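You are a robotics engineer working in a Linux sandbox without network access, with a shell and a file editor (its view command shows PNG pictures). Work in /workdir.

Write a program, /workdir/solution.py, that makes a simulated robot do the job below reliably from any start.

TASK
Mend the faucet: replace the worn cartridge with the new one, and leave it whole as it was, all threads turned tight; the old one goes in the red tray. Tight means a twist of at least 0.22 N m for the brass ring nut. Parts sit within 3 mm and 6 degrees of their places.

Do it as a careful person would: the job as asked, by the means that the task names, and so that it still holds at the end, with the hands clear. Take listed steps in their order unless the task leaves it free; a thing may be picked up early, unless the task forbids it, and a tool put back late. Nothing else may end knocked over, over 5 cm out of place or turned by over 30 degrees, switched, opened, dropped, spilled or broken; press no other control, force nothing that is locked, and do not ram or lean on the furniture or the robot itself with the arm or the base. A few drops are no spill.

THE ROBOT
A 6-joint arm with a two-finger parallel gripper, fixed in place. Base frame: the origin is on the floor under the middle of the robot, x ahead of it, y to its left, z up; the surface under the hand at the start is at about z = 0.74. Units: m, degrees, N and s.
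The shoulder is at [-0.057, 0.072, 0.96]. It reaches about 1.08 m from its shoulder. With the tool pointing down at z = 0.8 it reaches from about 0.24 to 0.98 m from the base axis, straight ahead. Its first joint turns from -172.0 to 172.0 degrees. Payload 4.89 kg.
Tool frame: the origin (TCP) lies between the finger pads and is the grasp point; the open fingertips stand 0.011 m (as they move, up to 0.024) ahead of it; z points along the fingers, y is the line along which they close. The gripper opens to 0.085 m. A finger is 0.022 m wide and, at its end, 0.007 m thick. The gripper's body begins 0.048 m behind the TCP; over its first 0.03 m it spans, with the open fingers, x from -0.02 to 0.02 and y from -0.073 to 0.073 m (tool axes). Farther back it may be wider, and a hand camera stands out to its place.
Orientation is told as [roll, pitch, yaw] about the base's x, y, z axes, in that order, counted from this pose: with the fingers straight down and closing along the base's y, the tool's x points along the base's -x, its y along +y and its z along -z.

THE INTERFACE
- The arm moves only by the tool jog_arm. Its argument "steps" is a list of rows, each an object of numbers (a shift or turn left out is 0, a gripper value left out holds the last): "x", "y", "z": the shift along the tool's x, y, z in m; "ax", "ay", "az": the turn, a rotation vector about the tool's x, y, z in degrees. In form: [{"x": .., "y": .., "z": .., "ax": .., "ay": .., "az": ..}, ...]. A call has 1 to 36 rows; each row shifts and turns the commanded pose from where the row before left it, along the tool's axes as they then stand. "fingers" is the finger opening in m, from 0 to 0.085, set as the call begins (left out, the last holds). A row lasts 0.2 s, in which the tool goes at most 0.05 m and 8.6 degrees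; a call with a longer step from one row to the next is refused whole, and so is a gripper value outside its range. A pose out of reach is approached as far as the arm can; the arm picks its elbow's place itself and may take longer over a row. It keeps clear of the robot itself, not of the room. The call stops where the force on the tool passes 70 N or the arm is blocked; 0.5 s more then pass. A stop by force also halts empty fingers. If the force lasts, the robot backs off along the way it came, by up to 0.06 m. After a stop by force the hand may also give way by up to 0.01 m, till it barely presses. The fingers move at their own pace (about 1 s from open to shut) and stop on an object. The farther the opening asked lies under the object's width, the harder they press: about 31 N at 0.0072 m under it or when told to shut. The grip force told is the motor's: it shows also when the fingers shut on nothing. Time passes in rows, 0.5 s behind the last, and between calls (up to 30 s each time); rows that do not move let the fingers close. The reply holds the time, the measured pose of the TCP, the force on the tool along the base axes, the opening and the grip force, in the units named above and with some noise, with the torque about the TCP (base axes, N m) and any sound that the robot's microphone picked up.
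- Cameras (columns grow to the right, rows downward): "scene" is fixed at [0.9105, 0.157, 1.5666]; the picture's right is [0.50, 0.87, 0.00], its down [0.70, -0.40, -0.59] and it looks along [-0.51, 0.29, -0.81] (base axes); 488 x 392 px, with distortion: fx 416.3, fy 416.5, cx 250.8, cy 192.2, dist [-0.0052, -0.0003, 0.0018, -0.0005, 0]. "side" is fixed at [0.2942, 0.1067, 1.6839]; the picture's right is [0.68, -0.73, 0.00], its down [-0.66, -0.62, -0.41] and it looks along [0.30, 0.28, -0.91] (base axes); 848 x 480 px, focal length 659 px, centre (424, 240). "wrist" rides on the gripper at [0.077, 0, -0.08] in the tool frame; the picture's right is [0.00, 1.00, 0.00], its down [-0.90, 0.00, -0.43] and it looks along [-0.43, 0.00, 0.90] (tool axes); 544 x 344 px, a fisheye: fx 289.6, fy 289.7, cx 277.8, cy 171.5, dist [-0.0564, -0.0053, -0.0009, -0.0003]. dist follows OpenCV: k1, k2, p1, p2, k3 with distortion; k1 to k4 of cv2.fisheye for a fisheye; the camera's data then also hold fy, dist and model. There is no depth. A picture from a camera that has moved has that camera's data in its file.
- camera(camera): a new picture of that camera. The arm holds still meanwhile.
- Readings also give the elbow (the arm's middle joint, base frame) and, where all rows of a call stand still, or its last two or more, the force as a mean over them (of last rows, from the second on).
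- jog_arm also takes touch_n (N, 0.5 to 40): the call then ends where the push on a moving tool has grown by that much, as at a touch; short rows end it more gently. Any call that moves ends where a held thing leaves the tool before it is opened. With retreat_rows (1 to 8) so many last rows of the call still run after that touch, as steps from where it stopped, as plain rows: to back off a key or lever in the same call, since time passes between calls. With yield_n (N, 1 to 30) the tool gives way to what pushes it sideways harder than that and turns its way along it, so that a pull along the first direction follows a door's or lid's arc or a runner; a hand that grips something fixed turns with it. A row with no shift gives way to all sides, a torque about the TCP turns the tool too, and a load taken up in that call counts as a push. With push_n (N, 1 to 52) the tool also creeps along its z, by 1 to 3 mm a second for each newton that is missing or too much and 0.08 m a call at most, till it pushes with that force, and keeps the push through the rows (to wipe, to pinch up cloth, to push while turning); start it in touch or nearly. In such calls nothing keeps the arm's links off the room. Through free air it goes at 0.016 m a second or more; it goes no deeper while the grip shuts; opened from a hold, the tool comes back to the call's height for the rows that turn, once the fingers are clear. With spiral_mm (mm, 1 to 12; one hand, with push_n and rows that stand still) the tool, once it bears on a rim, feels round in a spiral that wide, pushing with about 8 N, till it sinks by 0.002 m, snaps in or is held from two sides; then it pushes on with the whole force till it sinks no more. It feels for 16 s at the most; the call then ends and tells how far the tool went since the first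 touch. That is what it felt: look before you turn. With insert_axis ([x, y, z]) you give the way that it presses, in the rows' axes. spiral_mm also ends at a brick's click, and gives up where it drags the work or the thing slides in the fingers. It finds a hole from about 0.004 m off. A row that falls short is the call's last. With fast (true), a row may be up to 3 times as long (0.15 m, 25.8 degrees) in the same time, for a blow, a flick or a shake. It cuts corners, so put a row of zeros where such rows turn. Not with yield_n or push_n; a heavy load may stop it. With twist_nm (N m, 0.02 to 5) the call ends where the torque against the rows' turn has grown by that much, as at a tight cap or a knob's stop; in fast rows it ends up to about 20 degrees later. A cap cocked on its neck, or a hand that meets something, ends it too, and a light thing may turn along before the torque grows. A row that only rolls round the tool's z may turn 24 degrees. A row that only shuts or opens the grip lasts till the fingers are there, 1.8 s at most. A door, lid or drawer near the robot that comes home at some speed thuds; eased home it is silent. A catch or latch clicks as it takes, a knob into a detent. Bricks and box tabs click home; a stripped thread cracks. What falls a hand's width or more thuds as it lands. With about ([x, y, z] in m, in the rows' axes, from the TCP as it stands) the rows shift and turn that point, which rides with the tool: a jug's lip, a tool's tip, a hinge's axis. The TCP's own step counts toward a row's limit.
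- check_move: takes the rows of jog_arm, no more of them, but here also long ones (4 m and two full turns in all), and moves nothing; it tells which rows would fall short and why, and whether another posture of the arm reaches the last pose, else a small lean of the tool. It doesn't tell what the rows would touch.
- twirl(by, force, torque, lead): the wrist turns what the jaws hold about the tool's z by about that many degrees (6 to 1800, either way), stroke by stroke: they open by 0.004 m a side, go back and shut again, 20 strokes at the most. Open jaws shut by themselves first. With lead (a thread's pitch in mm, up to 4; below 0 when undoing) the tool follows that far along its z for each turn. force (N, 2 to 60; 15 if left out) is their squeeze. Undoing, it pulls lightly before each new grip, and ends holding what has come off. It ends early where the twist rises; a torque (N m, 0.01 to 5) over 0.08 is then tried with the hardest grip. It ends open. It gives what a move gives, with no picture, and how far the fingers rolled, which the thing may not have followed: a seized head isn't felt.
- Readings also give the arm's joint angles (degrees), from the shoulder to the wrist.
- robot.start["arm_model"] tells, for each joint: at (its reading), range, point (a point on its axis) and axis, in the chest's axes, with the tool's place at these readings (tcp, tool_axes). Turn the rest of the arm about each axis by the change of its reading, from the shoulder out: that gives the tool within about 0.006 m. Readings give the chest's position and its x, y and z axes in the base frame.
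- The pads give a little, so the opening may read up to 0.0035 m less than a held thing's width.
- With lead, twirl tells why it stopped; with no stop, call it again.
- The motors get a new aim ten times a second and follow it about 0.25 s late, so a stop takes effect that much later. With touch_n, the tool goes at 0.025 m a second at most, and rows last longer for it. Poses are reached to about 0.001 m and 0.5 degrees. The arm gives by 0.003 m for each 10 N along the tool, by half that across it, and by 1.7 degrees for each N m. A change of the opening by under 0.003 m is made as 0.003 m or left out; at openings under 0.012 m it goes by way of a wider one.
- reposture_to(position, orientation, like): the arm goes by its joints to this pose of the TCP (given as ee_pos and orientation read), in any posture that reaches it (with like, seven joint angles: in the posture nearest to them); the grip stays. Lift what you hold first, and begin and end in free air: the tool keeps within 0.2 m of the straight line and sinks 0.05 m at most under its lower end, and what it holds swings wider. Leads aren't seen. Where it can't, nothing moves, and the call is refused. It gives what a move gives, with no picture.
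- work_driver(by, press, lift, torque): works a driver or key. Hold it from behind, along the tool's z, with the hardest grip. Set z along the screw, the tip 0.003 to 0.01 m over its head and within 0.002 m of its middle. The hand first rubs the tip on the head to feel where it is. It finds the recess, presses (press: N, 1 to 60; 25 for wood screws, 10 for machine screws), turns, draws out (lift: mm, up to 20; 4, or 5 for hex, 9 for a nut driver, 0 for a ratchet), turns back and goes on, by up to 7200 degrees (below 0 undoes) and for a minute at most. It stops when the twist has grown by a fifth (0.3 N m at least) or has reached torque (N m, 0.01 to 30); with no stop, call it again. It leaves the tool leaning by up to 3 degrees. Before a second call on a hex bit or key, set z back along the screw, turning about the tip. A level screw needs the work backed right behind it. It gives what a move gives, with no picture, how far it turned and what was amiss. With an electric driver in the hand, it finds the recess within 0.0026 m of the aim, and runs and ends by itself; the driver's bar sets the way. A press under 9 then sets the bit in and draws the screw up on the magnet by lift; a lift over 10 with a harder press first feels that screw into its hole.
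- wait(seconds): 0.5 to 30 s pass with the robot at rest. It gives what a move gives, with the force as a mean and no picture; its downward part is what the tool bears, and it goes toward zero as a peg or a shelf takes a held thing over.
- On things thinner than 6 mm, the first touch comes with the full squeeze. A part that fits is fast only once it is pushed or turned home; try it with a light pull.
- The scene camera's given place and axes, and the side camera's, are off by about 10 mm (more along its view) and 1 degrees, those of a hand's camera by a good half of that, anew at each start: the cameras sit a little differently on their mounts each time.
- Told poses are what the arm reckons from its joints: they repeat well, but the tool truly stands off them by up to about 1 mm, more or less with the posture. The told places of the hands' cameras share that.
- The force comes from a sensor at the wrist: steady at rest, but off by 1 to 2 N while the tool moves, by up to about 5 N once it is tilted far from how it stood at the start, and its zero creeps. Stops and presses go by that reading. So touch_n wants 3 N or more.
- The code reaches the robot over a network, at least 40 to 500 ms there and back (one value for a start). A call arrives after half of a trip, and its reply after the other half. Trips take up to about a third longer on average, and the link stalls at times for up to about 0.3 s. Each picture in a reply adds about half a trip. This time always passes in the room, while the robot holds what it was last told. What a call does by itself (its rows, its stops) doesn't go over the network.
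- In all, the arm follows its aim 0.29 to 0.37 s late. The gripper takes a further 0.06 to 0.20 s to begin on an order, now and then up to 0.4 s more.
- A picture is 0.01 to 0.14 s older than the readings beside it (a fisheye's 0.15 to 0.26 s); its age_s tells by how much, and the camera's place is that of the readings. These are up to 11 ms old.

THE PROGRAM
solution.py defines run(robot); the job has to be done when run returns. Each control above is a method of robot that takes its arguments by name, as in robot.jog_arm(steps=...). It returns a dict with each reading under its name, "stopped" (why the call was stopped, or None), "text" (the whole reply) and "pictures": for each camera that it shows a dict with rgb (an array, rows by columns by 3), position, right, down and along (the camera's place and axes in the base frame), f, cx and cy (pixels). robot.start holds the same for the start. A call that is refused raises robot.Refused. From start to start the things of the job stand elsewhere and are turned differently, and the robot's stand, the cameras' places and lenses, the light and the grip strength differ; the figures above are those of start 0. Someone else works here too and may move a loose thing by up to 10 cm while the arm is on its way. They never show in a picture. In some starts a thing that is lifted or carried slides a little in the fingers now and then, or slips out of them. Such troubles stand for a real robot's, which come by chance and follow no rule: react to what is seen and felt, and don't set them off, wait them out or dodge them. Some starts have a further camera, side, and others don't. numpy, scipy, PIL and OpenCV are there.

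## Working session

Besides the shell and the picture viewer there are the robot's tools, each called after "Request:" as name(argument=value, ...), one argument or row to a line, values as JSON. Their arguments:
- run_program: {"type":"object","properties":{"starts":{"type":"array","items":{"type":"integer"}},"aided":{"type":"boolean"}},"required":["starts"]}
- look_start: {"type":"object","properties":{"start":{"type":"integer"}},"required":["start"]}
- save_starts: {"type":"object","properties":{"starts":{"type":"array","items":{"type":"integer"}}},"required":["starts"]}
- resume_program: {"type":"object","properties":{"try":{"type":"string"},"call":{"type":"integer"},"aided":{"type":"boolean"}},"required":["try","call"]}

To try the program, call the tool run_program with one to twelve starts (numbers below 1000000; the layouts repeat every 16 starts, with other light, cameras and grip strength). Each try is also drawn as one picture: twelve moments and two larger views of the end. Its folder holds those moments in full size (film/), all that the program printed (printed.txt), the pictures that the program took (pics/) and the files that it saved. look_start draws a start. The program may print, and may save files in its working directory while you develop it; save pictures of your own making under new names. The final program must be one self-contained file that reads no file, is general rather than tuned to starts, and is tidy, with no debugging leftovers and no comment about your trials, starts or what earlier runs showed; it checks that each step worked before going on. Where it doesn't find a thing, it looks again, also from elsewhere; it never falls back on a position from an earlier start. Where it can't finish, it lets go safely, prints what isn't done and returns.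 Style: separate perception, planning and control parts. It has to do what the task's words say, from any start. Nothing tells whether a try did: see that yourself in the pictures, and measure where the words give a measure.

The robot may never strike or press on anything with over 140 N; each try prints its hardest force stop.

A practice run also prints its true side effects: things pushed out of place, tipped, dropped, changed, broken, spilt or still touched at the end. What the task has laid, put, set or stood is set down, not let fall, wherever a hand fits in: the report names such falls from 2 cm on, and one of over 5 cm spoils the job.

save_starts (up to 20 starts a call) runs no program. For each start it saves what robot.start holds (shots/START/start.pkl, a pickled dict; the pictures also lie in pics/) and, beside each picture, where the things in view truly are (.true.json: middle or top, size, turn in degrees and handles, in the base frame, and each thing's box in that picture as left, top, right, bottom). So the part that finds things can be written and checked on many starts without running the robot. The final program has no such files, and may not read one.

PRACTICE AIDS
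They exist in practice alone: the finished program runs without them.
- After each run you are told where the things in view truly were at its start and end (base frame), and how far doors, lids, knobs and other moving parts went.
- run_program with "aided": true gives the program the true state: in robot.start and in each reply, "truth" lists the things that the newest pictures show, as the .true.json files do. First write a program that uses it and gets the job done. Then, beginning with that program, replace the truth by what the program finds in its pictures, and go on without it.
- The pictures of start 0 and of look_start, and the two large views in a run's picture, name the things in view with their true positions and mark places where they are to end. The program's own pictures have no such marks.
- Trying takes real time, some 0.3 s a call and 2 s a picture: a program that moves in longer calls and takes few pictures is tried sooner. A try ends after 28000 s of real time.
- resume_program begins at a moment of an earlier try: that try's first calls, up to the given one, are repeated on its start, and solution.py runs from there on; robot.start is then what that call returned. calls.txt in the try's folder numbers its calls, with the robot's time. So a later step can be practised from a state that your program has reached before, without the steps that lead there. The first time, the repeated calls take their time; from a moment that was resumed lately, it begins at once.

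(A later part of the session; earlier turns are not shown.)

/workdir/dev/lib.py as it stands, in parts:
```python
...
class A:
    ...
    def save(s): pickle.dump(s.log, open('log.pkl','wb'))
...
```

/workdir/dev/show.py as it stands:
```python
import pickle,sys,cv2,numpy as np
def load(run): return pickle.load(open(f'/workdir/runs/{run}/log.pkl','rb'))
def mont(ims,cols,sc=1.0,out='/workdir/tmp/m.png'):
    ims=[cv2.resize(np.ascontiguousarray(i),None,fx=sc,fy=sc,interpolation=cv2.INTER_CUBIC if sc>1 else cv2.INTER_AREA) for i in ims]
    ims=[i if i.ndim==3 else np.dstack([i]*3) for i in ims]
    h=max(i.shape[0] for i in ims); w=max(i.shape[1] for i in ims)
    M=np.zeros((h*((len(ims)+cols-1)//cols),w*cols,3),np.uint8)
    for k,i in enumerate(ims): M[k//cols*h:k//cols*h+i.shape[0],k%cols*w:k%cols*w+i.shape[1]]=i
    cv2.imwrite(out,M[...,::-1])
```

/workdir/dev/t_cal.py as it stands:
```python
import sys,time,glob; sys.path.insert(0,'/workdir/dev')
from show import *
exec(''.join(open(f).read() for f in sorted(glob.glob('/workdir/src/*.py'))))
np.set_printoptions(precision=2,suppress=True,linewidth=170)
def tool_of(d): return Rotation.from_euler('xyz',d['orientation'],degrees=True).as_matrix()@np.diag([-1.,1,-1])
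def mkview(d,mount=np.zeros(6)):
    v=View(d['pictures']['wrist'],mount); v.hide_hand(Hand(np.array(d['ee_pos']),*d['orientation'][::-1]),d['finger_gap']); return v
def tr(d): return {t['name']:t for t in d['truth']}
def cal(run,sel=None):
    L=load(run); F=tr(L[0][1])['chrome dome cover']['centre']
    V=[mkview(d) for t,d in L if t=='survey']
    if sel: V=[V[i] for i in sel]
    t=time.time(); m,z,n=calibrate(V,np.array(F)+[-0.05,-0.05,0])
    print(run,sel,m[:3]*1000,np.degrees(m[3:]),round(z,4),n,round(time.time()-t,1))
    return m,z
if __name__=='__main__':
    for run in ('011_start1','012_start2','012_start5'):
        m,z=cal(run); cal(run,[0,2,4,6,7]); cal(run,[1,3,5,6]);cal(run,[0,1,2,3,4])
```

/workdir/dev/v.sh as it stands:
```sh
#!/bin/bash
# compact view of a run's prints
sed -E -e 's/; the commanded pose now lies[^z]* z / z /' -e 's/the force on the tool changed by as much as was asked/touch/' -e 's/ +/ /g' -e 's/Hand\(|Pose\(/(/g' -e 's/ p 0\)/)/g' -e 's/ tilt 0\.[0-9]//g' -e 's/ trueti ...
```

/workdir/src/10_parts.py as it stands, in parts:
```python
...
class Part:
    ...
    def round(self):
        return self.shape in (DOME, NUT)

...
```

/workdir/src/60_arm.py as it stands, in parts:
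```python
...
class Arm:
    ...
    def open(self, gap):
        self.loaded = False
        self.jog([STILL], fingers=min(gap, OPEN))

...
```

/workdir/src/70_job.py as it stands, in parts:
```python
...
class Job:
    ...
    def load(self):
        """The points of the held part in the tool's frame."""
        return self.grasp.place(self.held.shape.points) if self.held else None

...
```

```bash
cd /workdir && dev/v.sh 026_start34 200 | awk '$1>=830 || /LOST/' | grep -v -E "turn_cartr|recover| find_part|is_bare" | cut -c1-200 | head -120
```

```text
 847 - inspect dome [3] => ([0.287 0.5617 0.7403] yaw 0.5 sc 0.56) ERR [-1. -0.3 0.3] yaw 9.5 
 847 - choose_grip dome 0.126 [0] => ([0.287 0.5617 0.7663] yaw 36.0) gap 0.073 
 862 - lower ([0.287 0.5617 0.7663] yaw 36.0) 0.005 => True at [0.2867 0.5631 0.7956] F 0.7 
 862 ! reach Mishap something is in the way of the dome
 862 ! put_on Mishap something is in the way of the dome
 865 > put_on dome [call 276]
 872 - inspect dome [0] => ([0.2873 0.5617 0.7403] yaw 0.4 sc 0.57) ERR [-0.7 -0.3 0.3] yaw 9.4 
 872 - choose_grip dome 0.126 [1] => ([0.2873 0.5617 0.7663] yaw 60.0) gap 0.073 
 893 - reach dome ([0.2873 0.5617 0.7663] yaw 60.0) gap 0.073  
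 911 - lower ([0.5861 0.5301 0.8494] yaw 60.5) => True at [0.5862 0.5301 0.8535] F 0.7 
 911 - feel_home ([0.5861 0.5301 0.8524] yaw 60.5) 0.018 0.009 (0, 0) => True 
 914 - push 8 => at [0.5863 0.5301 0.8533] F 4.6 
 921 TRUE moved chrome dome cover [0.288 0.562 0.755] -> [0.588 0.531 0.841] yaw -9.0 tilt 0
 925 - inspect dome => ([0.5867 0.5309 0.8264] yaw 0.3 sc 0.45) ERR [-1.3 -0.1 0.4] yaw 9.3 
 925 < put_on => True 
 925 > put_on lever [call 306]
 933 - inspect lever [0] => ([0.3997 0.434 0.7657] yaw -174.6 tilt 174.9 sc 0.48) TOPPLED true centre [0.369, 0.43, 0.753] yaw -174.0 tilt 175 z [0.731, 0.776] mine [0.3689 0.4305 0.7512] 
 933 - choose_grip lever 0.126 [0] => ([0.4001 0.4279 0.7741] yaw 95.4 p -30) gap 0.061 
 945 - lower ([0.4001 0.4279 0.7741] yaw 95.4 p -30) 0.005 => True at [0.4004 0.428 0.7743] F 0.2 
 945 ! reach Mishap something is in the way of the lever
 945 ! put_on Mishap something is in the way of the lever
 948 > put_on lever [call 318]
 957 - inspect lever [0] => ([0.4 0.4342 0.7655] yaw -174.9 tilt 174.4 sc 0.47) TOPPLED true centre [0.369, 0.43, 0.753] yaw -174.0 tilt 175 z [0.731, 0.776] mine [0.3691 0.4306 0.7511] 
 957 - choose_grip lever 0.126 [1] => ([0.3993 0.44 0.7739] yaw -84.9 p -30) gap 0.062 
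 971 - lower ([0.3993 0.44 0.7739] yaw -84.9 p -30) 0.005 => True at [0.3995 0.44 0.7746] F 0.6 
 971 ! reach Mishap something is in the way of the lever
 971 ! put_on Mishap something is in the way of the lever
 974 > put_on lever [call 331]
 984 - inspect lever [0] => ([0.3999 0.4345 0.7653] yaw -175.1 tilt 174.4 sc 0.49) TOPPLED true centre [0.369, 0.43, 0.753] yaw -174.0 tilt 175 z [0.731, 0.776] mine [0.3691 0.431 0.7508] 
 984 - choose_grip lever 0.126 [2] => ([0.4 0.4313 0.7749] yaw 94.9 p -15) gap 0.061 
 1000 - reach lever ([0.4 0.4313 0.7749] yaw 94.9 p -15) gap 0.061  
 1004 - parking_place lever ([-0.0007 0.0001 0.0098] yaw 91.1 tilt 18.6 sc 0.00) 0.0408 95 => ([0.4161 0.5001 0.764 ] yaw -55.1 p 72) 
 1024 - lower ([0.4161 0.5001 0.759 ] yaw -55.1 p 72) => True at [0.4157 0.5001 0.7659] F -2.2 
 1029 - set_down ([0.4161 0.5001 0.764 ] yaw -55.1 p 72) => True 
 1029 < put_on => False 
 1029 > put_on lever [call 358]
 1039 - inspect lever [0] => ([0.3953 0.5359 0.7587] yaw 51.3 tilt 80.1 sc 0.27) TOPPLED true centre [0.429, 0.539, 0.756] yaw 32.0 tilt 90 z [0.73, 0.782] mine [0.4267 0.5483 0.7538] cpu 20
 1039 - choose_grip lever 0.126 [0] => ([0.3994 0.5329 0.7706] yaw 144.0 p -15) gap 0.059 
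 1073 - reach lever ([0.3994 0.5329 0.7706] yaw 144.0 p -15) gap 0.059  
 1077 - parking_place lever ([-0.0014 -0.0002 0.012 ] yaw -83.5 tilt 115.0 sc 0.00) 0.0379 143.8 => ([0.4261 0.5201 0.7585] yaw -55.1 p 65) 
 1099 - lower ([0.4261 0.5201 0.7535] yaw -55.1 p 65) => True at [0.4258 0.5205 0.76 ] F -0.4 
 1103 - set_down ([0.4261 0.5201 0.7585] yaw -55.1 p 65) => True 
 1103 < put_on => False 
 1103 > put_on lever [call 385]
 1110 TRUE moved chrome lever [0.393 0.517 0.874] -> [0.362 0.512 0.753] yaw -178.0 tilt 175
 1114 - inspect lever [0] => ([0.3933 0.513 0.7662] yaw -177.2 tilt 172.6 sc 0.50) TOPPLED true centre [0.362, 0.512, 0.753] yaw -178.0 tilt 175 z [0.731, 0.776] mine [0.3618 0.5115 0.7532] cpu 26
 1114 - choose_grip lever 0.126 [0] => ([0.3934 0.507 0.7746] yaw 92.8 p -30) gap 0.063 
 1153 - reach lever ([0.3934 0.507 0.7746] yaw 92.8 p -30) gap 0.063  
 1157 - parking_place lever ([-0.0006 -0.0003 0.0101] yaw 93.9 tilt 30.7 sc 0.00) 0.0408 93 => ([0.4161 0.5101 0.7631] yaw -55.1 p 72) 
 1178 - lower ([0.4161 0.5101 0.7581] yaw -55.1 p 72) => True at [0.4158 0.5098 0.7658] F -0.8 
 1182 - set_down ([0.4161 0.5101 0.7631] yaw -55.1 p 72) => True 
 1182 < put_on => False 
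 1182 > put_on lever [call 412]
 1193 - inspect lever [0] => ([0.4064 0.5144 0.7662] yaw 30.7 tilt 117.1 sc 0.30) TOPPLED true centre [0.426, 0.55, 0.756] yaw 29.0 tilt 90 z [0.73, 0.782] mine [0.4235 0.5421 0.7559] cpu 19
 1256 - inspect lever [1] => ([0.2537 0.5346 0.7622] yaw -78.7 tilt 89.9 sc 0.32) TOPPLED true centre [0.426, 0.55, 0.756] yaw 29.0 tilt 90 z [0.73, 0.782] mine [0.2428 0.5022 0.7622] cpu 18
 1326 - inspect lever [2] => ([0.256 0.4236 0.7658] yaw 80.8 tilt 114.3 sc 0.26) TOPPLED true centre [0.426, 0.55, 0.756] yaw 29.0 tilt 90 z [0.73, 0.782] mine [0.2453 0.4544 0.7555] cpu 22
 1390 - inspect lever [3] => ([0.5799 0.5337 0.8814] yaw -103.5 tilt 82.7 sc 0.23) TOPPLED true centre [0.426, 0.55, 0.756] yaw 29.0 tilt 90 z [0.73, 0.782] mine [0.5801 0.5131 0.8542] cpu 34
 1467 - inspect lever [4] => ([0.2551 0.5024 0.7615] yaw -80.4 tilt 88.9 sc 0.26) TOPPLED true centre [0.426, 0.55, 0.756] yaw 29.0 tilt 90 z [0.73, 0.782] mine [0.2433 0.4703 0.7615] cpu 14
 1467 - choose_grip lever 0.126 [0] => ([0.2458 0.5331 0.7726] yaw 11.3 p -30) gap 0.059 
 1484 ! reach Mishap the lever has moved
 1484 ! put_on Mishap the lever has moved
 1486 > put_on lever [call 460]
 1494 - inspect lever [0] => ([0.2245 0.5409 0.7616] yaw -99.5 tilt 92.7 sc 0.27) TOPPLED true centre [0.426, 0.55, 0.756] yaw 29.0 tilt 90 z [0.73, 0.782] mine [0.2364 0.5093 0.7565] cpu 15
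 1548 - inspect lever [1] => ([0.4084 0.5189 0.7611] yaw 27.0 tilt 96.7 sc 0.33) TOPPLED true centre [0.426, 0.55, 0.756] yaw 29.0 tilt 90 z [0.73, 0.782] mine [0.4268 0.5472 0.7561] cpu 16
 1610 - inspect lever [2] => ([0.2641 0.4666 0.758 ] yaw -89.3 tilt 89.0 sc 0.28) TOPPLED true centre [0.426, 0.55, 0.756] yaw 29.0 tilt 90 z [0.73, 0.782] mine [0.2475 0.4369 0.755 ] cpu 16
 1669 - inspect lever [3] => ([0.5806 0.5327 0.8841] yaw -106.2 tilt 82.8 sc 0.23) TOPPLED true centre [0.426, 0.55, 0.756] yaw 29.0 tilt 90 z [0.73, 0.782] mine [0.5807 0.5121 0.8568] cpu 26
 1741 - inspect lever [4] => ([0.2595 0.5221 0.7642] yaw -78.7 tilt 97.3 sc 0.29) TOPPLED true centre [0.426, 0.55, 0.756] yaw 29.0 tilt 90 z [0.73, 0.782] mine [0.2488 0.4897 0.7626] cpu 16
 1741 - choose_grip lever 0.126 [1] => ([0.4047 0.526 0.7713] yaw -62.4 p -30) gap 0.059 
 1770 - reach lever ([0.4047 0.526 0.7713] yaw -62.4 p -30) gap 0.059  
 1774 - parking_place lever ([-0.0015 0.0001 0.0131] yaw 87.4 tilt 113.5 sc 0.00) 0.0396 -62.6 => ([0.4161 0.5101 0.758 ] yaw -55.1 p 66) 
 1791 - lower ([0.4161 0.5101 0.753 ] yaw -55.1 p 66) => True at [0.4163 0.5097 0.7596] F -1.2 
 1795 - set_down ([0.4161 0.5101 0.758 ] yaw -55.1 p 66) => True 
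 1795 < put_on => False 
 1795 > put_on lever [call 521]
 1802 TRUE moved chrome lever [0.432 0.537 0.87 ] -> [0.448 0.558 0.758] yaw 72.0 tilt 0
 1805 - inspect lever [0] => ([0.4382 0.53 0.7401] yaw 72.6 sc 0.47) ERR [-0.5 0.6 0.1] yaw 0.6 cpu 21
 1805 - choose_grip lever 0.126 [0] => ([0.4382 0.53 0.7661] yaw 72.6) gap 0.060 
 1838 - reach lever ([0.4382 0.53 0.7661] yaw 72.6) gap 0.060  
 1846 DROP lever [-0.1333 0.0003 0.1809]
 1847 * jog_arm heard: thud z 0.9211 gap 0.052 Tz 0.02
 1849 ! put_on Mishap a part slipped out of the fingers
 1855 > put_on lever [call 543]
 1857 TRUE moved chrome lever [0.448 0.558 0.758] -> [0.39 0.445 0.753] yaw -123.0 tilt 175
 1862 - inspect lever [0] => ([0.4071 0.4701 0.7674] yaw -123.4 tilt 167.3 sc 0.47) TOPPLED true centre [0.39, 0.445, 0.753] yaw -123.0 tilt 175 z [0.731, 0.776] mine [0.3899 0.4424 0.7571] cpu 28
 1862 - choose_grip lever 0.126 [0] => ([0.4154 0.4641 0.7747] yaw 146.6 p -58) gap 0.065 
 1904 - reach lever ([0.4154 0.4641 0.7747] yaw 146.6 p -58) gap 0.065  
 1908 - parking_place lever ([ 0.0001 -0.0005 0.012 ] yaw 100.7 tilt 61.8 sc 0.00) 0.0404 146.5 => ([0.4161 0.5101 0.7627] yaw -55.1 p 72) 
 1930 - lower ([0.4161 0.5101 0.7577] yaw -55.1 p 72) => True at [0.4163 0.5101 0.7651] F -2.7 
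 1935 - set_down ([0.4161 0.5101 0.7627] yaw -55.1 p 72) => True 
 1935 < put_on => False 
LOST put the lever on a part slipped out of the fingers
 DROPS 4 LOST ['lever']
```

```bash
cd /workdir && dev/v.sh 026_start36 200 | awk '($1>=335 && $1<=400) || ($1>=500 && $1<=780) || /LOST/' | grep -v -E "turn_cartr|recover| find_part|is_bare|put_on" | cut -c1-200 | head -60; echo; dev/v.sh 026_start37 200 | awk '$1>=980 || /LOST/' | grep -v -E "turn_cartr|recover| find_part|is_bare|> put_on" | cut -c1-200 | head -50
```

```text
 336 * twirl fingers rolled: -250.0 | strokes: 3 z 0.858 gap 0.0689 Tz -0.04
 341 - unscrew  
 344 - parking_place nut ([0.0004 0.0009 0.0241] yaw -83.9 tilt 179.9 sc 0.00) 0.0475 145.6 => ([0.5164 0.6502 0.7651] yaw 145.6) 
 347 DROP nut [-0.0194 0.0112 0.1797]
 348 * jog_arm heard: thud z 0.9211 gap 0.0596 Tz 0.01
 350 ! take_off Mishap a part slipped out of the fingers
 355 > take_off nut [call 118]
 358 TRUE moved brass ring nut [0.637 0.58 0.836] -> [0.486 0.776 0.763] yaw 109.0 tilt 90
 362 - inspect nut [0] => ([0.6322 0.5769 0.8322] yaw 136.8 tilt 22.2 sc 0.23) TOPPLED true centre [0.486, 0.776, 0.763] yaw 109.0 tilt 90 z [0.732, 0.794] mine [0.6294 0.5779 0.8396] cpu 11
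 503 * jog_arm the tool went since the first touch: [0.0013, 0.001, 0.0002] | stopped in row 4: it sank and bears again, or is held from two sides z 0.8788 gap 0.0092 Tz 0.01
 504 - push 10 => at [0.6383 0.5809 0.8789] F -0.8 
 505 - lower ([0.6383 0.5809 0.876 ] yaw 1.1 p 1) => True at [0.6382 0.5807 0.8788] F -0.6 
 505 - feel_home ([0.6364 0.5802 0.879 ] yaw 0.1) 0.038 0.007 (0, 5, -5, 10, -10) => True 
 508 - push 8 => at [0.6381 0.5807 0.8787] F 3.9 
 515 TRUE moved new cartridge [0.445 0.463 0.779] -> [0.637 0.579 0.838] yaw 1.0 tilt 0
 518 - inspect new cartridge => ([0.6365 0.5801 0.7995] yaw 0.7 sc 0.55) ERR [-0.5 0.1 0.5] yaw -0.3 
 527 - inspect nut [0] => ([0.4781 0.7733 0.7621] yaw -36.3 tilt 89.5 sc 0.37) TOPPLED true centre [0.486, 0.776, 0.763] yaw 109.0 tilt 90 z [0.732, 0.794] mine [0.4856 0.7759 0.7621] 
 527 - choose_grip nut -0.08378 [0] => ([0.4844 0.7738 0.7726] yaw 33.8 p -30) gap 0.064 
 540 - lower ([0.4844 0.7738 0.7726] yaw 33.8 p -30) 0.005 => True at [0.4839 0.7742 0.7859] F -1.8 
 540 ! reach Mishap something is in the way of the nut
 553 - inspect nut [0] => ([0.4781 0.7736 0.7623] yaw -27.1 tilt 89.5 sc 0.37) TOPPLED true centre [0.486, 0.776, 0.763] yaw 109.0 tilt 90 z [0.732, 0.794] mine [0.4856 0.7762 0.7623] 
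 553 - choose_grip nut -0.08378 [1] => ([0.4868 0.7757 0.774 ] yaw 34.0 p -15) gap 0.064 
 566 - lower ([0.4868 0.7757 0.774 ] yaw 34.0 p -15) 0.005 => True at [0.4868 0.7752 0.7898] F -1.4 
 566 ! reach Mishap something is in the way of the nut
 578 - inspect nut [0] => ([0.4781 0.7736 0.7627] yaw -34.6 tilt 89.5 sc 0.36) TOPPLED true centre [0.486, 0.776, 0.763] yaw 109.0 tilt 90 z [0.732, 0.794] mine [0.4856 0.7762 0.7628] 
 578 - choose_grip nut -0.08378 [2] => ([0.4868 0.7758 0.7744] yaw 214.3 p 15) gap 0.064 
 594 - lower ([0.4868 0.7758 0.7744] yaw 214.3 p 15) 0.005 => True at [0.4874 0.7758 0.789 ] F -0.1 
 594 ! reach Mishap something is in the way of the nut
 609 - inspect nut [0] => ([0.4784 0.7735 0.7617] yaw -17.8 tilt 89.3 sc 0.34) TOPPLED true centre [0.486, 0.776, 0.763] yaw 109.0 tilt 90 z [0.732, 0.794] mine [0.486 0.7761 0.7618] 
 609 - choose_grip nut -0.08378 [3] => ([0.4848 0.7741 0.7722] yaw 34.1 p -30) gap 0.064 
 624 - lower ([0.4848 0.7741 0.7722] yaw 34.1 p -30) 0.005 => True at [0.4858 0.7742 0.7861] F -1.9 
 624 ! reach Mishap something is in the way of the nut
 636 - inspect nut [0] => ([0.4779 0.7736 0.7631] yaw -14.8 tilt 89.3 sc 0.37) TOPPLED true centre [0.486, 0.776, 0.763] yaw 109.0 tilt 90 z [0.732, 0.794] mine [0.4854 0.7762 0.7632] 
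 636 - choose_grip nut -0.08378 [4] => ([0.4866 0.7758 0.7749] yaw 34.4 p -15) gap 0.064 
 650 - lower ([0.4866 0.7758 0.7749] yaw 34.4 p -15) 0.005 => True at [0.4869 0.7757 0.789 ] F -0.7 
 650 ! reach Mishap something is in the way of the nut
 662 - inspect nut [0] => ([0.4782 0.7734 0.763 ] yaw -11.5 tilt 89.2 sc 0.36) TOPPLED true centre [0.486, 0.776, 0.763] yaw 109.0 tilt 90 z [0.732, 0.794] mine [0.4857 0.776 0.7631] 
 662 - choose_grip nut -0.08378 [5] => ([0.4869 0.7756 0.7748] yaw 214.1 p 15) gap 0.064 
 679 - lower ([0.4869 0.7756 0.7748] yaw 214.1 p 15) 0.005 => True at [0.4879 0.7759 0.7888] F -0.8 
 679 ! reach Mishap something is in the way of the nut
 694 - inspect nut [0] => ([0.4781 0.7736 0.7627] yaw -17.5 tilt 89.1 sc 0.36) TOPPLED true centre [0.486, 0.776, 0.763] yaw 109.0 tilt 90 z [0.732, 0.794] mine [0.4856 0.7762 0.7628] 
 694 - choose_grip nut -0.08378 [6] => ([0.4844 0.7741 0.7732] yaw 33.9 p -30) gap 0.064 
 709 - lower ([0.4844 0.7741 0.7732] yaw 33.9 p -30) 0.005 => True at [0.485 0.7749 0.7854] F -2.5 
 709 ! reach Mishap something is in the way of the nut
 721 - inspect nut [0] => ([0.4779 0.7735 0.763 ] yaw -42.1 tilt 89.6 sc 0.37) TOPPLED true centre [0.486, 0.776, 0.763] yaw 109.0 tilt 90 z [0.732, 0.794] mine [0.4855 0.7762 0.7631] 
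 721 - choose_grip nut -0.08378 [7] => ([0.4867 0.7757 0.7747] yaw 34.2 p -15) gap 0.064 
 736 - lower ([0.4867 0.7757 0.7747] yaw 34.2 p -15) 0.005 => True at [0.4864 0.776 0.7872] F -1.0 
 736 ! reach Mishap something is in the way of the nut
 748 - inspect nut [0] => ([0.4781 0.7738 0.7637] yaw -4.2 tilt 89.1 sc 0.36) TOPPLED true centre [0.486, 0.776, 0.763] yaw 109.0 tilt 90 z [0.732, 0.794] mine [0.4857 0.7764 0.7638] 
 748 - choose_grip nut -0.08378 [8] => ([0.4869 0.7759 0.7754] yaw 213.9 p 15) gap 0.064 
 765 - lower ([0.4869 0.7759 0.7754] yaw 213.9 p 15) 0.005 => True at [0.487 0.7756 0.7853] F -2.1 
 765 ! reach Mishap something is in the way of the nut
LOST put the nut on something is in the way of the nut
 DROPS 4 LOST ['nut']

 984 - inspect nut [0] => ([0.6065 0.4101 0.7401] yaw 155.4 tilt 1.8 sc 0.72) ERR [-0.5 0.1 0.1] yaw 110.4 
 984 - choose_grip nut -0.1633 [0] => ([0.6069 0.4108 0.7641] yaw 26.9) gap 0.066 
 998 - reach nut ([0.6069 0.4108 0.7641] yaw 26.9) gap 0.066  
 1005 * jog_arm heard: thud | stopped in row 5: the held thing left the tool z 0.921 gap 0.0088 Tz 0.01
 1005 ! put_on Mishap a part slipped out of the fingers
 1007 * jog_arm heard: thud z 0.921 gap 0.0 Tz 0.01
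 1017 - inspect nut [0] => ([0.6379 0.529 0.8348] yaw 142.3 tilt 77.8 sc 0.21) ERR [ 30.9 119. 94.8] yaw 97.3 cpu 14
 1062 - inspect nut [1] => ([0.6378 0.5259 0.8375] yaw 166.0 tilt 49.8 sc 0.13) ERR [ 30.8 115.9 97.5] yaw 121.0 cpu 15
 1115 - inspect nut [2] => ([0.6381 0.5322 0.8354] yaw -153.7 tilt 45.8 sc 0.14) ERR [ 31.1 122.2 95.4] yaw 161.3 cpu 15
 1131 TRUE moved brass ring nut [0.607 0.41 0.748] -> [0.161 0.086 0.054] yaw 21.0 tilt 180
 1171 - inspect nut [3] => ([0.2954 0.44 0.7643] yaw 151.2 tilt 89.6 sc 0.34) TOPPLED true centre [0.161, 0.086, 0.054] yaw 21.0 tilt 180 z [0.046, 0.062] mine [0.2874 0.4403 0.7644] cpu 8
 1171 - choose_grip nut -0.1633 [0] => ([0.2774 0.4406 0.7748] yaw -2.0 p -30) gap 0.066 
 1198 - reach nut ([0.2774 0.4406 0.7748] yaw -2.0 p -30) gap 0.066  
 1200 ! put_on Mishap the fingers did not close on the part
 1212 - inspect nut [1] => ([0.2955 0.4843 0.7649] yaw -30.2 tilt 90.9 sc 0.22) TOPPLED true centre [0.161, 0.086, 0.054] yaw 21.0 tilt 180 z [0.046, 0.062] mine [0.2875 0.4846 0.7648] cpu 9
 1246 - inspect nut [2] => ([0.2956 0.4655 0.7649] yaw -149.2 tilt 89.5 sc 0.21) TOPPLED true centre [0.161, 0.086, 0.054] yaw 21.0 tilt 180 z [0.046, 0.062] mine [0.2876 0.4654 0.765 ] cpu 9
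 1288 - inspect nut [3] => ([0.2781 0.416 0.7665] yaw -59.9 tilt 89.1 sc 0.30) TOPPLED true centre [0.161, 0.086, 0.054] yaw 21.0 tilt 180 z [0.046, 0.062] mine [0.2861 0.4158 0.7667] cpu 9
 1340 - inspect nut [4] => ([0.6359 0.5304 0.8354] yaw 0.3 tilt 3.5 sc 0.21) TOPPLED true centre [0.161, 0.086, 0.054] yaw 21.0 tilt 180 z [0.046, 0.062] mine [0.6364 0.5304 0.8434] cpu 14
 1400 - inspect nut [5] => ([0.2896 0.4976 0.761 ] yaw 4.2 tilt 88.0 sc 0.21) TOPPLED true centre [0.161, 0.086, 0.054] yaw 21.0 tilt 180 z [0.046, 0.062] mine [0.2976 0.4975 0.7613] cpu 6
 1400 - choose_grip nut -0.1633 [1] => ([0.2961 0.4154 0.7771] yaw 178.2 p -30) gap 0.066 
 1414 ! reach Mishap the nut has moved
 1414 ! put_on Mishap the nut has moved
 1426 - inspect nut [1] => ([0.2776 0.4024 0.7656] yaw -13.0 tilt 88.3 sc 0.26) TOPPLED true centre [0.161, 0.086, 0.054] yaw 21.0 tilt 180 z [0.046, 0.062] mine [0.2856 0.4017 0.7658] cpu 6
 1451 - inspect nut [2] => ([0.2946 0.4183 0.7687] yaw -108.4 tilt 89.9 sc 0.27) TOPPLED true centre [0.161, 0.086, 0.054] yaw 21.0 tilt 180 z [0.046, 0.062] mine [0.2866 0.4185 0.7687] cpu 6
 1451 - choose_grip nut -0.1633 [2] => ([0.2795 0.4187 0.7803] yaw -1.2 p -15) gap 0.066 
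 1476 - reach nut ([0.2795 0.4187 0.7803] yaw -1.2 p -15) gap 0.066  
 1478 ! put_on Mishap the fingers did not close on the part
 1490 - inspect nut [2] => ([0.3043 0.4618 0.7621] yaw 4.7 tilt 91.2 sc 0.25) TOPPLED true centre [0.161, 0.086, 0.054] yaw 21.0 tilt 180 z [0.046, 0.062] mine [0.2963 0.4618 0.762 ] cpu 6
 1516 - inspect nut [3] => ([0.2934 0.3922 0.7641] yaw 162.6 tilt 89.8 sc 0.19) TOPPLED true centre [0.161, 0.086, 0.054] yaw 21.0 tilt 180 z [0.046, 0.062] mine [0.2856 0.3941 0.7641] cpu 6
 1551 - inspect nut [4] => ([0.2948 0.4272 0.7649] yaw -165.0 tilt 89.3 sc 0.13) TOPPLED true centre [0.161, 0.086, 0.054] yaw 21.0 tilt 180 z [0.046, 0.062] mine [0.2868 0.4276 0.765 ] cpu 7
 1600 - inspect nut [5] => ([0.6387 0.5288 0.8344] yaw 148.7 tilt 48.9 sc 0.23) TOPPLED true centre [0.161, 0.086, 0.054] yaw 21.0 tilt 180 z [0.046, 0.062] mine [0.6329 0.5305 0.8396] cpu 12
 1658 - inspect nut [6] => ([0.2967 0.5275 0.7639] yaw 14.9 tilt 99.1 sc 0.18) TOPPLED true centre [0.161, 0.086, 0.054] yaw 21.0 tilt 180 z [0.046, 0.062] mine [0.2888 0.5276 0.7626] cpu 7
 1658 - choose_grip nut -0.1633 [3] => ([0.2863 0.4617 0.7723] yaw 0.5 p -30) gap 0.066 
 1668 ! reach Mishap the nut has moved
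 1668 ! put_on Mishap the nut has moved
 1677 - inspect nut [2] => ([0.2953 0.47 0.7653] yaw -178.2 tilt 89.5 sc 0.18) TOPPLED true centre [0.161, 0.086, 0.054] yaw 21.0 tilt 180 z [0.046, 0.062] mine [0.2873 0.47 0.7654] cpu 7
 1709 - inspect nut [3] => ([0.3043 0.4535 0.7619] yaw -15.0 tilt 91.6 sc 0.21) TOPPLED true centre [0.161, 0.086, 0.054] yaw 21.0 tilt 180 z [0.046, 0.062] mine [0.2963 0.4534 0.7617] cpu 7
 1746 - inspect nut [4] => ([0.2879 0.4211 0.7609] yaw 26.9 tilt 89.6 sc 0.17) TOPPLED true centre [0.161, 0.086, 0.054] yaw 21.0 tilt 180 z [0.046, 0.062] mine [0.2959 0.4208 0.7609] cpu 7
 1796 - inspect nut [5] => ([0.6354 0.5292 0.8375] yaw -0.5 tilt 2.6 sc 0.21) TOPPLED true centre [0.161, 0.086, 0.054] yaw 21.0 tilt 180 z [0.046, 0.062] mine [0.6356 0.5294 0.8455] cpu 14
 1855 - inspect nut [6] => ([0.3046 0.5057 0.7615] yaw 178.2 tilt 88.3 sc 0.22) TOPPLED true centre [0.161, 0.086, 0.054] yaw 21.0 tilt 180 z [0.046, 0.062] mine [0.2966 0.5052 0.7617] cpu 7
 1855 - choose_grip nut -0.1633 [4] => ([0.2866 0.5044 0.7722] yaw 4.1 p -30) gap 0.066 
 1865 ! reach Mishap the nut has moved
 1865 ! put_on Mishap the nut has moved
 1874 - inspect nut [2] => ([0.2958 0.472 0.7658] yaw 168.2 tilt 89.1 sc 0.22) TOPPLED true centre [0.161, 0.086, 0.054] yaw 21.0 tilt 180 z [0.046, 0.062] mine [0.2878 0.4718 0.7659] cpu 7
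 1905 - inspect nut [3] => ([0.2782 0.4059 0.7654] yaw -158.6 tilt 90.3 sc 0.13) TOPPLED true centre [0.161, 0.086, 0.054] yaw 21.0 tilt 180 z [0.046, 0.062] mine [0.2862 0.4056 0.7654] cpu 7
 1942 - inspect nut [4] => ([0.3045 0.4558 0.7625] yaw -13.9 tilt 90.6 sc 0.15) TOPPLED true centre [0.161, 0.086, 0.054] yaw 21.0 tilt 180 z [0.046, 0.062] mine [0.2965 0.4557 0.7624] cpu 7
 1992 - inspect nut [5] => ([0.6327 0.5291 0.8387] yaw -104.1 tilt 20.1 sc 0.20) TOPPLED true centre [0.161, 0.086, 0.054] yaw 21.0 tilt 180 z [0.046, 0.062] mine [0.6319 0.5265 0.8462] cpu 12
 2050 - inspect nut [6] => ([0.2959 0.4981 0.7643] yaw -168.0 tilt 89.0 sc 0.26) TOPPLED true centre [0.161, 0.086, 0.054] yaw 21.0 tilt 180 z [0.046, 0.062] mine [0.2879 0.4975 0.7645] cpu 7
 2050 - choose_grip nut -0.1633 [5] => ([0.278 0.4968 0.7749] yaw 4.4 p -30) gap 0.066 
 2076 - reach nut ([0.278 0.4968 0.7749] yaw 4.4 p -30) gap 0.066  
```

```bash
cd /workdir && cat dev/t_re.py dev/t_fp.py dev/pics.py; ls runs/026_start34 runs/026_start34/film
```

```text
from t_cal import *
NAMES={"lever": "chrome lever", "dome": "chrome dome cover", "nut": "brass ring nut", "worn cartridge": "worn cartridge", "new cartridge": "new cartridge"}
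def rebuild(run):
    D=load(run); L=[(c,d) for c,d in D['log'] if 'wrist' in d['pictures']]
    m=D['mount']; faucet=Pose(np.array(D['faucet'][0]),turn('z',D['faucet'][1]))
    views=[mkview(d,m) for c,d in L[2:10]]
    table=Table(views,faucet); parts=faucet_parts()
    tray=find_tray(views[::2],table) or find_tray(views[1::2],table)
    scene=Scene(table,faucet,tray,parts); table.map_out(np.vstack([scene.things(),*[s for v in views for s in colour_blobs(v,'blue',0.0005,table.grid,table.z+0.02)]]))
    for v in views: v.faucet=faucet
    parts[4].pose=find_part(parts[4],scene,views[1::2],faucet.position,0.35)
    table.map_out(scene.things())
    def view(d):
        v=mkview(d,m); v.faucet=faucet; return v
    return scene,parts,L,view
def fp(p): return f"{p.position*1000} yaw {p.yaw:.0f} tilt {p.tilt:.0f} sc {p.score:.2f}" if p else 'None'
if __name__=='__main__':
  for run in sys.argv[1:]:
    scene,parts,L,view=rebuild(run); parts[4].pose=None
    print(run); seen={}
    for (c0,a),(c1,b) in zip(L[10:],L[11:]):
        if np.abs(np.subtract(a['ee_pos'],b['ee_pos'])[:2]).max()>0.003 or abs(abs(wrap(a['orientation'][2]-b['orientation'][2]))-90)>3 or a['finger_gap']<0.08: continue
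        for part in parts:
            t=tr(b).get(NAMES[part.name])
            if not t or apart(t['centre'],b['ee_pos'])>0.04 or t['centre'][2]>0.79: continue
            key=(part.name,tuple(t['centre'])); seen[key]=seen.get(key,0)+1
            if seen[key]>2: continue
            V=[view(a),view(b)]; part.seated=False; rests=part.rests; t0=time.time()
            part.pose=Pose(np.array(b['ee_pos']))
            print(c1,part.name,'TRUE',t['centre'],t['yaw'],t['tilt'],'=>',fp(find_part(part,scene,V,np.array(b['ee_pos']),0.03)),f'{time.time()-t0:.1f}s')
            out=[]
            for r in rests:
                part.rests=(r,); p=find_part(part,scene,V,np.array(b['ee_pos']),0.03); out.append(f"{r[:2]}: {p.score:.2f}/{p.tilt:.0f}" if p else '-')
            print('      ',out); part.rests=rests; part.pose=None
from t_re import *
from t_ov import overlay
def setup(run,upto):
    """scene with the true places of the other parts as of call upto"""
    scene,parts,L,view=rebuild(run); return scene,parts,L,view
def truth_at(L,call):
    T={}
    for c,d in L:
        if int(c)<=call: T.update(tr(d))
    return T
def place_others(scene,parts,T,skip):
    for p in parts:
        t=T.get(NAMES[p.name])
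        if p is skip or not t: continue
        c=np.array(t['centre'],float); y=t['yaw']
        if p.name=='lever': c-=0.03*heading(y)
        c[2]=t['foot_top_z'][0]; p.pose=Pose(c,turn('z',y)); p.seated=apart(c,scene.faucet.position)<0.01
if __name__=='__main__':
    run,name=sys.argv[1:3]; scene,parts,L,view=rebuild(run); part=[p for p in parts if p.name.startswith(name)][0]; ims=[]
    calls=[int(c) for c,d in L]
    for a in sys.argv[3:]:
        call,radius=a.split(':'); call=int(call); k=max(i for i,c in enumerate(calls) if c<=call)
        T=truth_at(L,call); place_others(scene,parts,T,part); part.seated=False
        V=[view(d) for c,d in L[k-1:k+1]]; t0=time.time(); t=T[NAMES[part.name]]
        p=find_part(part,scene,V,np.array(L[k][1]['ee_pos']),float(radius))
        print(calls[k],radius,'TRUE',t['centre'],t['yaw'],t['tilt'],'=>',fp(p),p and p.place((part.shape.low+part.shape.high)/2)*1000,f'{time.time()-t0:.0f}s')
        if p: ims+=[overlay(v,part.shape,p.position,p.axes,0.07,300) for v in V]
    mont(ims,4)
import sys,glob,os
from PIL import Image
run=sys.argv[1]; want=[int(a) for a in sys.argv[2:]]
fs=sorted(glob.glob(f'/workdir/runs/{run}/pics/*_wrist.png')); ns=[int(os.path.basename(f).split('_')[0]) for f in fs]
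ims=[Image.open(fs[min(range(len(ns)),key=lambda i:abs(ns[i]-w))]) for w in want]
W,H=ims[0].size; c=min(3,len(ims))
m=Image.new('RGB',(W*c,H*((len(ims)+c-1)//c)))
for i,im in enumerate(ims): m.paste(im,((i%c)*W,(i//c)*H))
m.save('/workdir/tmp/m.png')
runs/026_start34:
calls.txt
film
film.png
log.pkl
pics
printed.txt
solution.py

runs/026_start34/film:
00_0s.png
01_39s.png
02_90s.png
03_151s.png
04_211s.png
05_403s.png
06_507s.png
07_785s.png
08_1142s.png
09_1513s.png
10_1696s.png
11_1943s.png
```

```bash
cd /workdir/dev && cat > t_at.py <<'E'
"""shows the two last pictures before time t of a run: python t_at.py RUN t..."""
from t_cal import *
from PIL import Image
run=sys.argv[1]; D=load(run); L=[(c,d) for c,d in D['log'] if 'wrist' in d['pictures']]
ims=[]
for t in sys.argv[2:]:
    sel=[(c,d) for c,d in L if d['t']<=float(t)+2][-2:]; print([c for c,d in sel])
    ims+=[np.asarray(d['pictures']['wrist']['rgb']) for c,d in sel]
Image.fromarray(np.vstack([np.hstack(ims[k:k+2]) for k in range(0,len(ims),2)])).save('/workdir/tmp/m.png')
E
python t_at.py 026_start34 1039 1193 1256; cp ../tmp/m.png ../tmp/m1.png; python t_at.py 026_start37 1171; cp ../tmp/m.png ../tmp/m2.png;  python t_at.py 026_start36 527; python -c "
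from PIL import Image; import numpy as np
Image.fromarray(np.vstack([np.asarray(Image.open(f'/workdir/tmp/{n}.png')) for n in ('m2','m')])).save('/workdir/tmp/m2.png')"
```

```text
['362', '364']
['416', '418']
['425', '427']
['415', '417']
['202', '205']
```

View /workdir/tmp/m1.png

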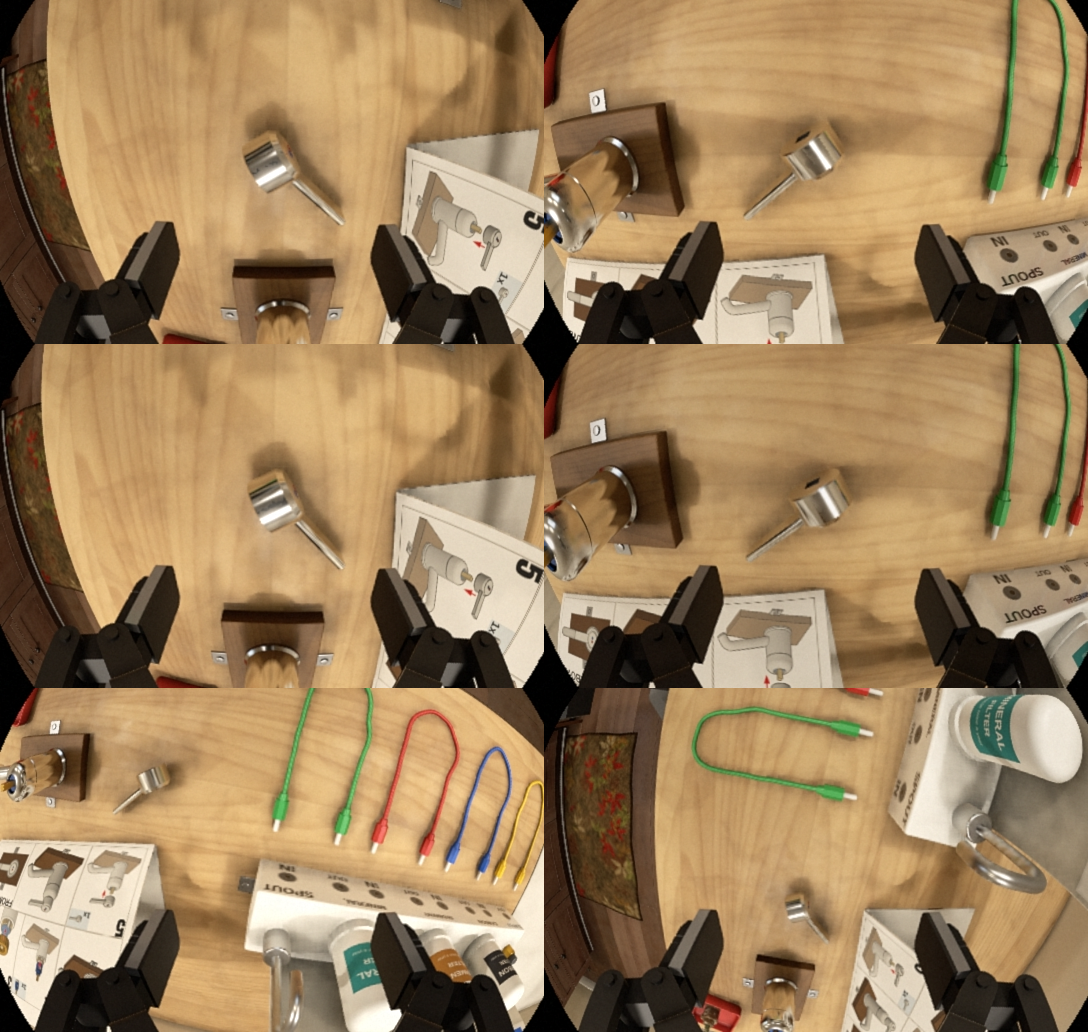

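View /workdir/tmp/m2.png

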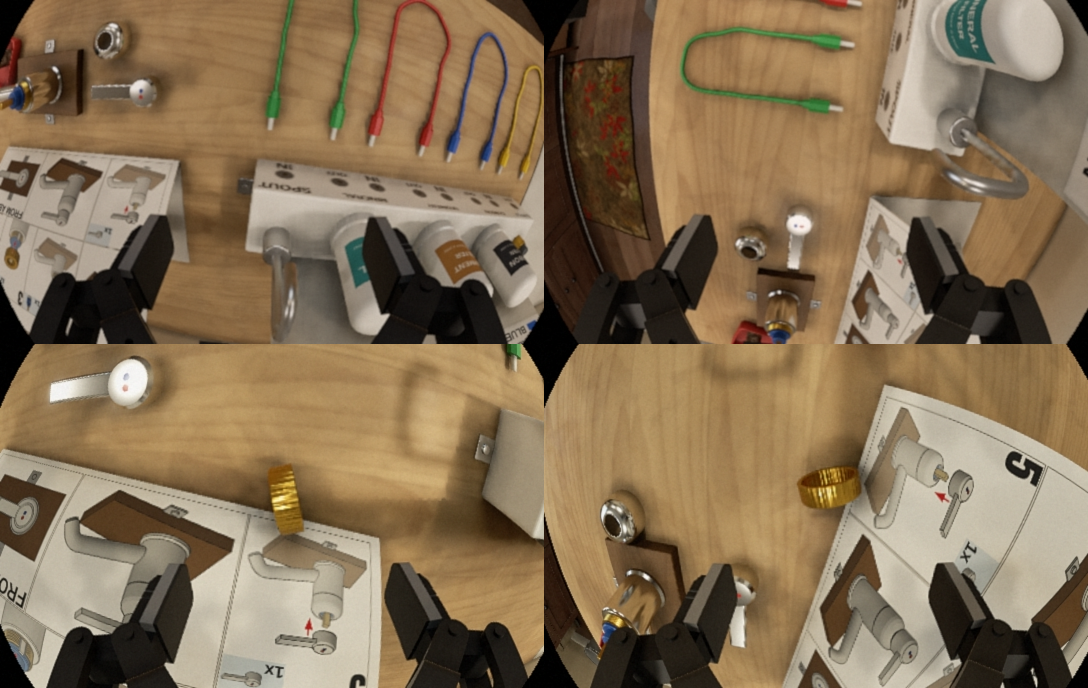

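```bash
cd /workdir/dev && python - <<'E'
from t_cal import *
D=load('026_start32')
for c,d in D['log']:
    if 640<d['t']<780 and 'wrist' in d['pictures']:
        t=tr(d).get('brass ring nut'); print(c,round(d['t']),d['ee_pos'],d['orientation'],d['finger_gap'],t and (t['centre'],t['yaw'],t['tilt'],t['foot_top_z']))
E
sed -n 225,250p ../runs/026_start32/calls.txt | cut -c1-200; ls ../runs/026_start32/film; cat t_plan3.py
```

```text
227 644 [0.5519, 0.3176, 0.8679] [-0.3, -57.9, 32.9] 0.0851 ([0.559, 0.323, 0.748], 112.0, 180, [0.74, 0.756])
240 675 [0.2978, 0.3798, 0.8597] [-0.2, 72.2, -54.0] 0.0467 ([0.282, 0.402, 0.869], 42.0, 50, [0.844, 0.895])
249 696 [0.2819, 0.4024, 0.8658] [-0.2, -0.2, -0.6] 0.0851 ([0.248, 0.434, 0.748], 42.0, 180, [0.74, 0.756])
251 700 [0.2819, 0.4024, 0.8648] [0.3, 0.0, 89.3] 0.0851 ([0.248, 0.434, 0.748], 42.0, 180, [0.74, 0.756])
253 710 [0.2999, 0.4834, 0.8647] [0.1, 0.0, 94.0] 0.0851 ([0.248, 0.434, 0.748], 42.0, 180, [0.74, 0.756])
255 714 [0.3019, 0.4824, 0.8648] [0.0, 0.0, 4.2] 0.0851 ([0.248, 0.434, 0.748], 42.0, 180, [0.74, 0.756])
258 722 [0.2433, 0.43, 0.8614] [0.0, -29.9, 48.9] 0.0851 ([0.248, 0.434, 0.748], 42.0, 180, [0.74, 0.756])
271 752 [0.2975, 0.3803, 0.8661] [-0.6, 72.1, -54.0] 0.0471 ([0.285, 0.397, 0.864], 157.0, 78, [0.838, 0.891])
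280 773 [0.2849, 0.3962, 0.8646] [0.3, 0.0, -1.6] 0.0851 ([0.261, 0.427, 0.748], -54.0, 180, [0.74, 0.756])
282 777 [0.285, 0.3963, 0.865] [0.2, 0.2, 88.1] 0.0851 ([0.261, 0.427, 0.748], -54.0, 180, [0.74, 0.756])
225 641.2 s jog_arm
226 644.0 s jog_arm
227 644.5 s camera
228 646.4 s jog_arm
229 651.4 s jog_arm
230 652.9 s jog_arm
231 654.2 s jog_arm
232 655.6 s jog_arm
233 657.7 s jog_arm
234 660.2 s jog_arm
235 663.8 s jog_arm
236 666.6 s jog_arm
237 670.0 s jog_arm
238 673.2 s jog_arm
239 674.8 s jog_arm
240 675.3 s camera
241 680.1 s jog_arm
242 683.0 s jog_arm
243 684.6 s jog_arm
244 686.5 s jog_arm
245 688.1 s jog_arm
246 689.9 s jog_arm
247 693.2 s jog_arm
248 695.8 s jog_arm
249 696.2 s camera
250 700.0 s jog_arm
00_0s.png
01_43s.png
02_110s.png
03_156s.png
04_237s.png
05_417s.png
06_574s.png
07_792s.png
08_1093s.png
09_1285s.png
10_1523s.png
11_1694s.png
from t_re import *
rng=np.random.default_rng(int(sys.argv[1]))
for run in sys.argv[2:]:
    scene,parts,L,view=rebuild(run); F=scene.faucet.position; print(run,F,'easy',round(easy_yaw(F)),flush=True)
    for p in parts[:3]: p.pose=None
    for k in range(24):
        part=parts[[0,0,1,1,2,3][k%6]]; keep=part.pose; part.seated=False
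        rest=part.rests[1] if part.round and rng.random()<0.8 else part.rests[1+rng.integers(len(part.rests)-1)]
        while True:
            spot=F+np.append(rng.normal(0,0.09,2),0); spot[2]=scene.floor(spot); P=resting_poses(part.shape,rest,spot); part.pose=P[rng.integers(len(P))]
            pts=part.pose.place(part.shape.points)
            if not BODY.inside(scene.faucet.local(pts+0.002*UP)).any() and cKDTree(scene.obstacles(without=part)).query(pts+0.004*UP)[0].min()>0.002 and (scene.table.grid.read(scene.table.room,pts)>0).all(): break
        s=f"  {part.name} {rest[:2]} at {np.round((spot-F)*1000)}:"; t=time.time()
        try:
          for n in range(4):
            g=choose_grip(part,scene,None,[]); h=g.hand
            s+=f" [y{h.yaw-easy_yaw(h.position):.0f} p{h.pitch:.0f} w{g.width*1000:.0f} z{(h.position[2]-F[2])*1000:.0f}{'' if g.clear else ' BLOCKED'}"
            grasp=h.grasp_of(part.pose); goal=parking_place(part,grasp,g.width,h.yaw,scene); P=goal.carries(grasp)
            s+=f" -> y{goal.yaw-easy_yaw(goal.position):.0f} p{goal.pitch:.0f} tilt {P.tilt:.0f} fall {(P.place(part.shape.points)[:,2].min()-F[2])*1000:.0f}]"
            if P.tilt<{'lever':50,'dome':54,'nut':62}.get(part.name,25): break
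            c=[p for r in part.rests[1:] if not(part.name=='dome' and r[1]) for p in resting_poses(part.shape,r,at_height(P.place(part.shape.middle),F[2]))]
            part.pose=max(c,key=lambda p: np.trace(p.axes.T@P.axes) if part.name=='lever' else p.axes[:,2]@P.axes[:,2])
          else: s+=' STUCK'
        except (Mishap,Trouble) as e: s+=' FAIL '+str(e)
        print(s,f'{time.time()-t:.0f}s',flush=True)
        part.pose=keep; part.seated=part is parts[3]
```

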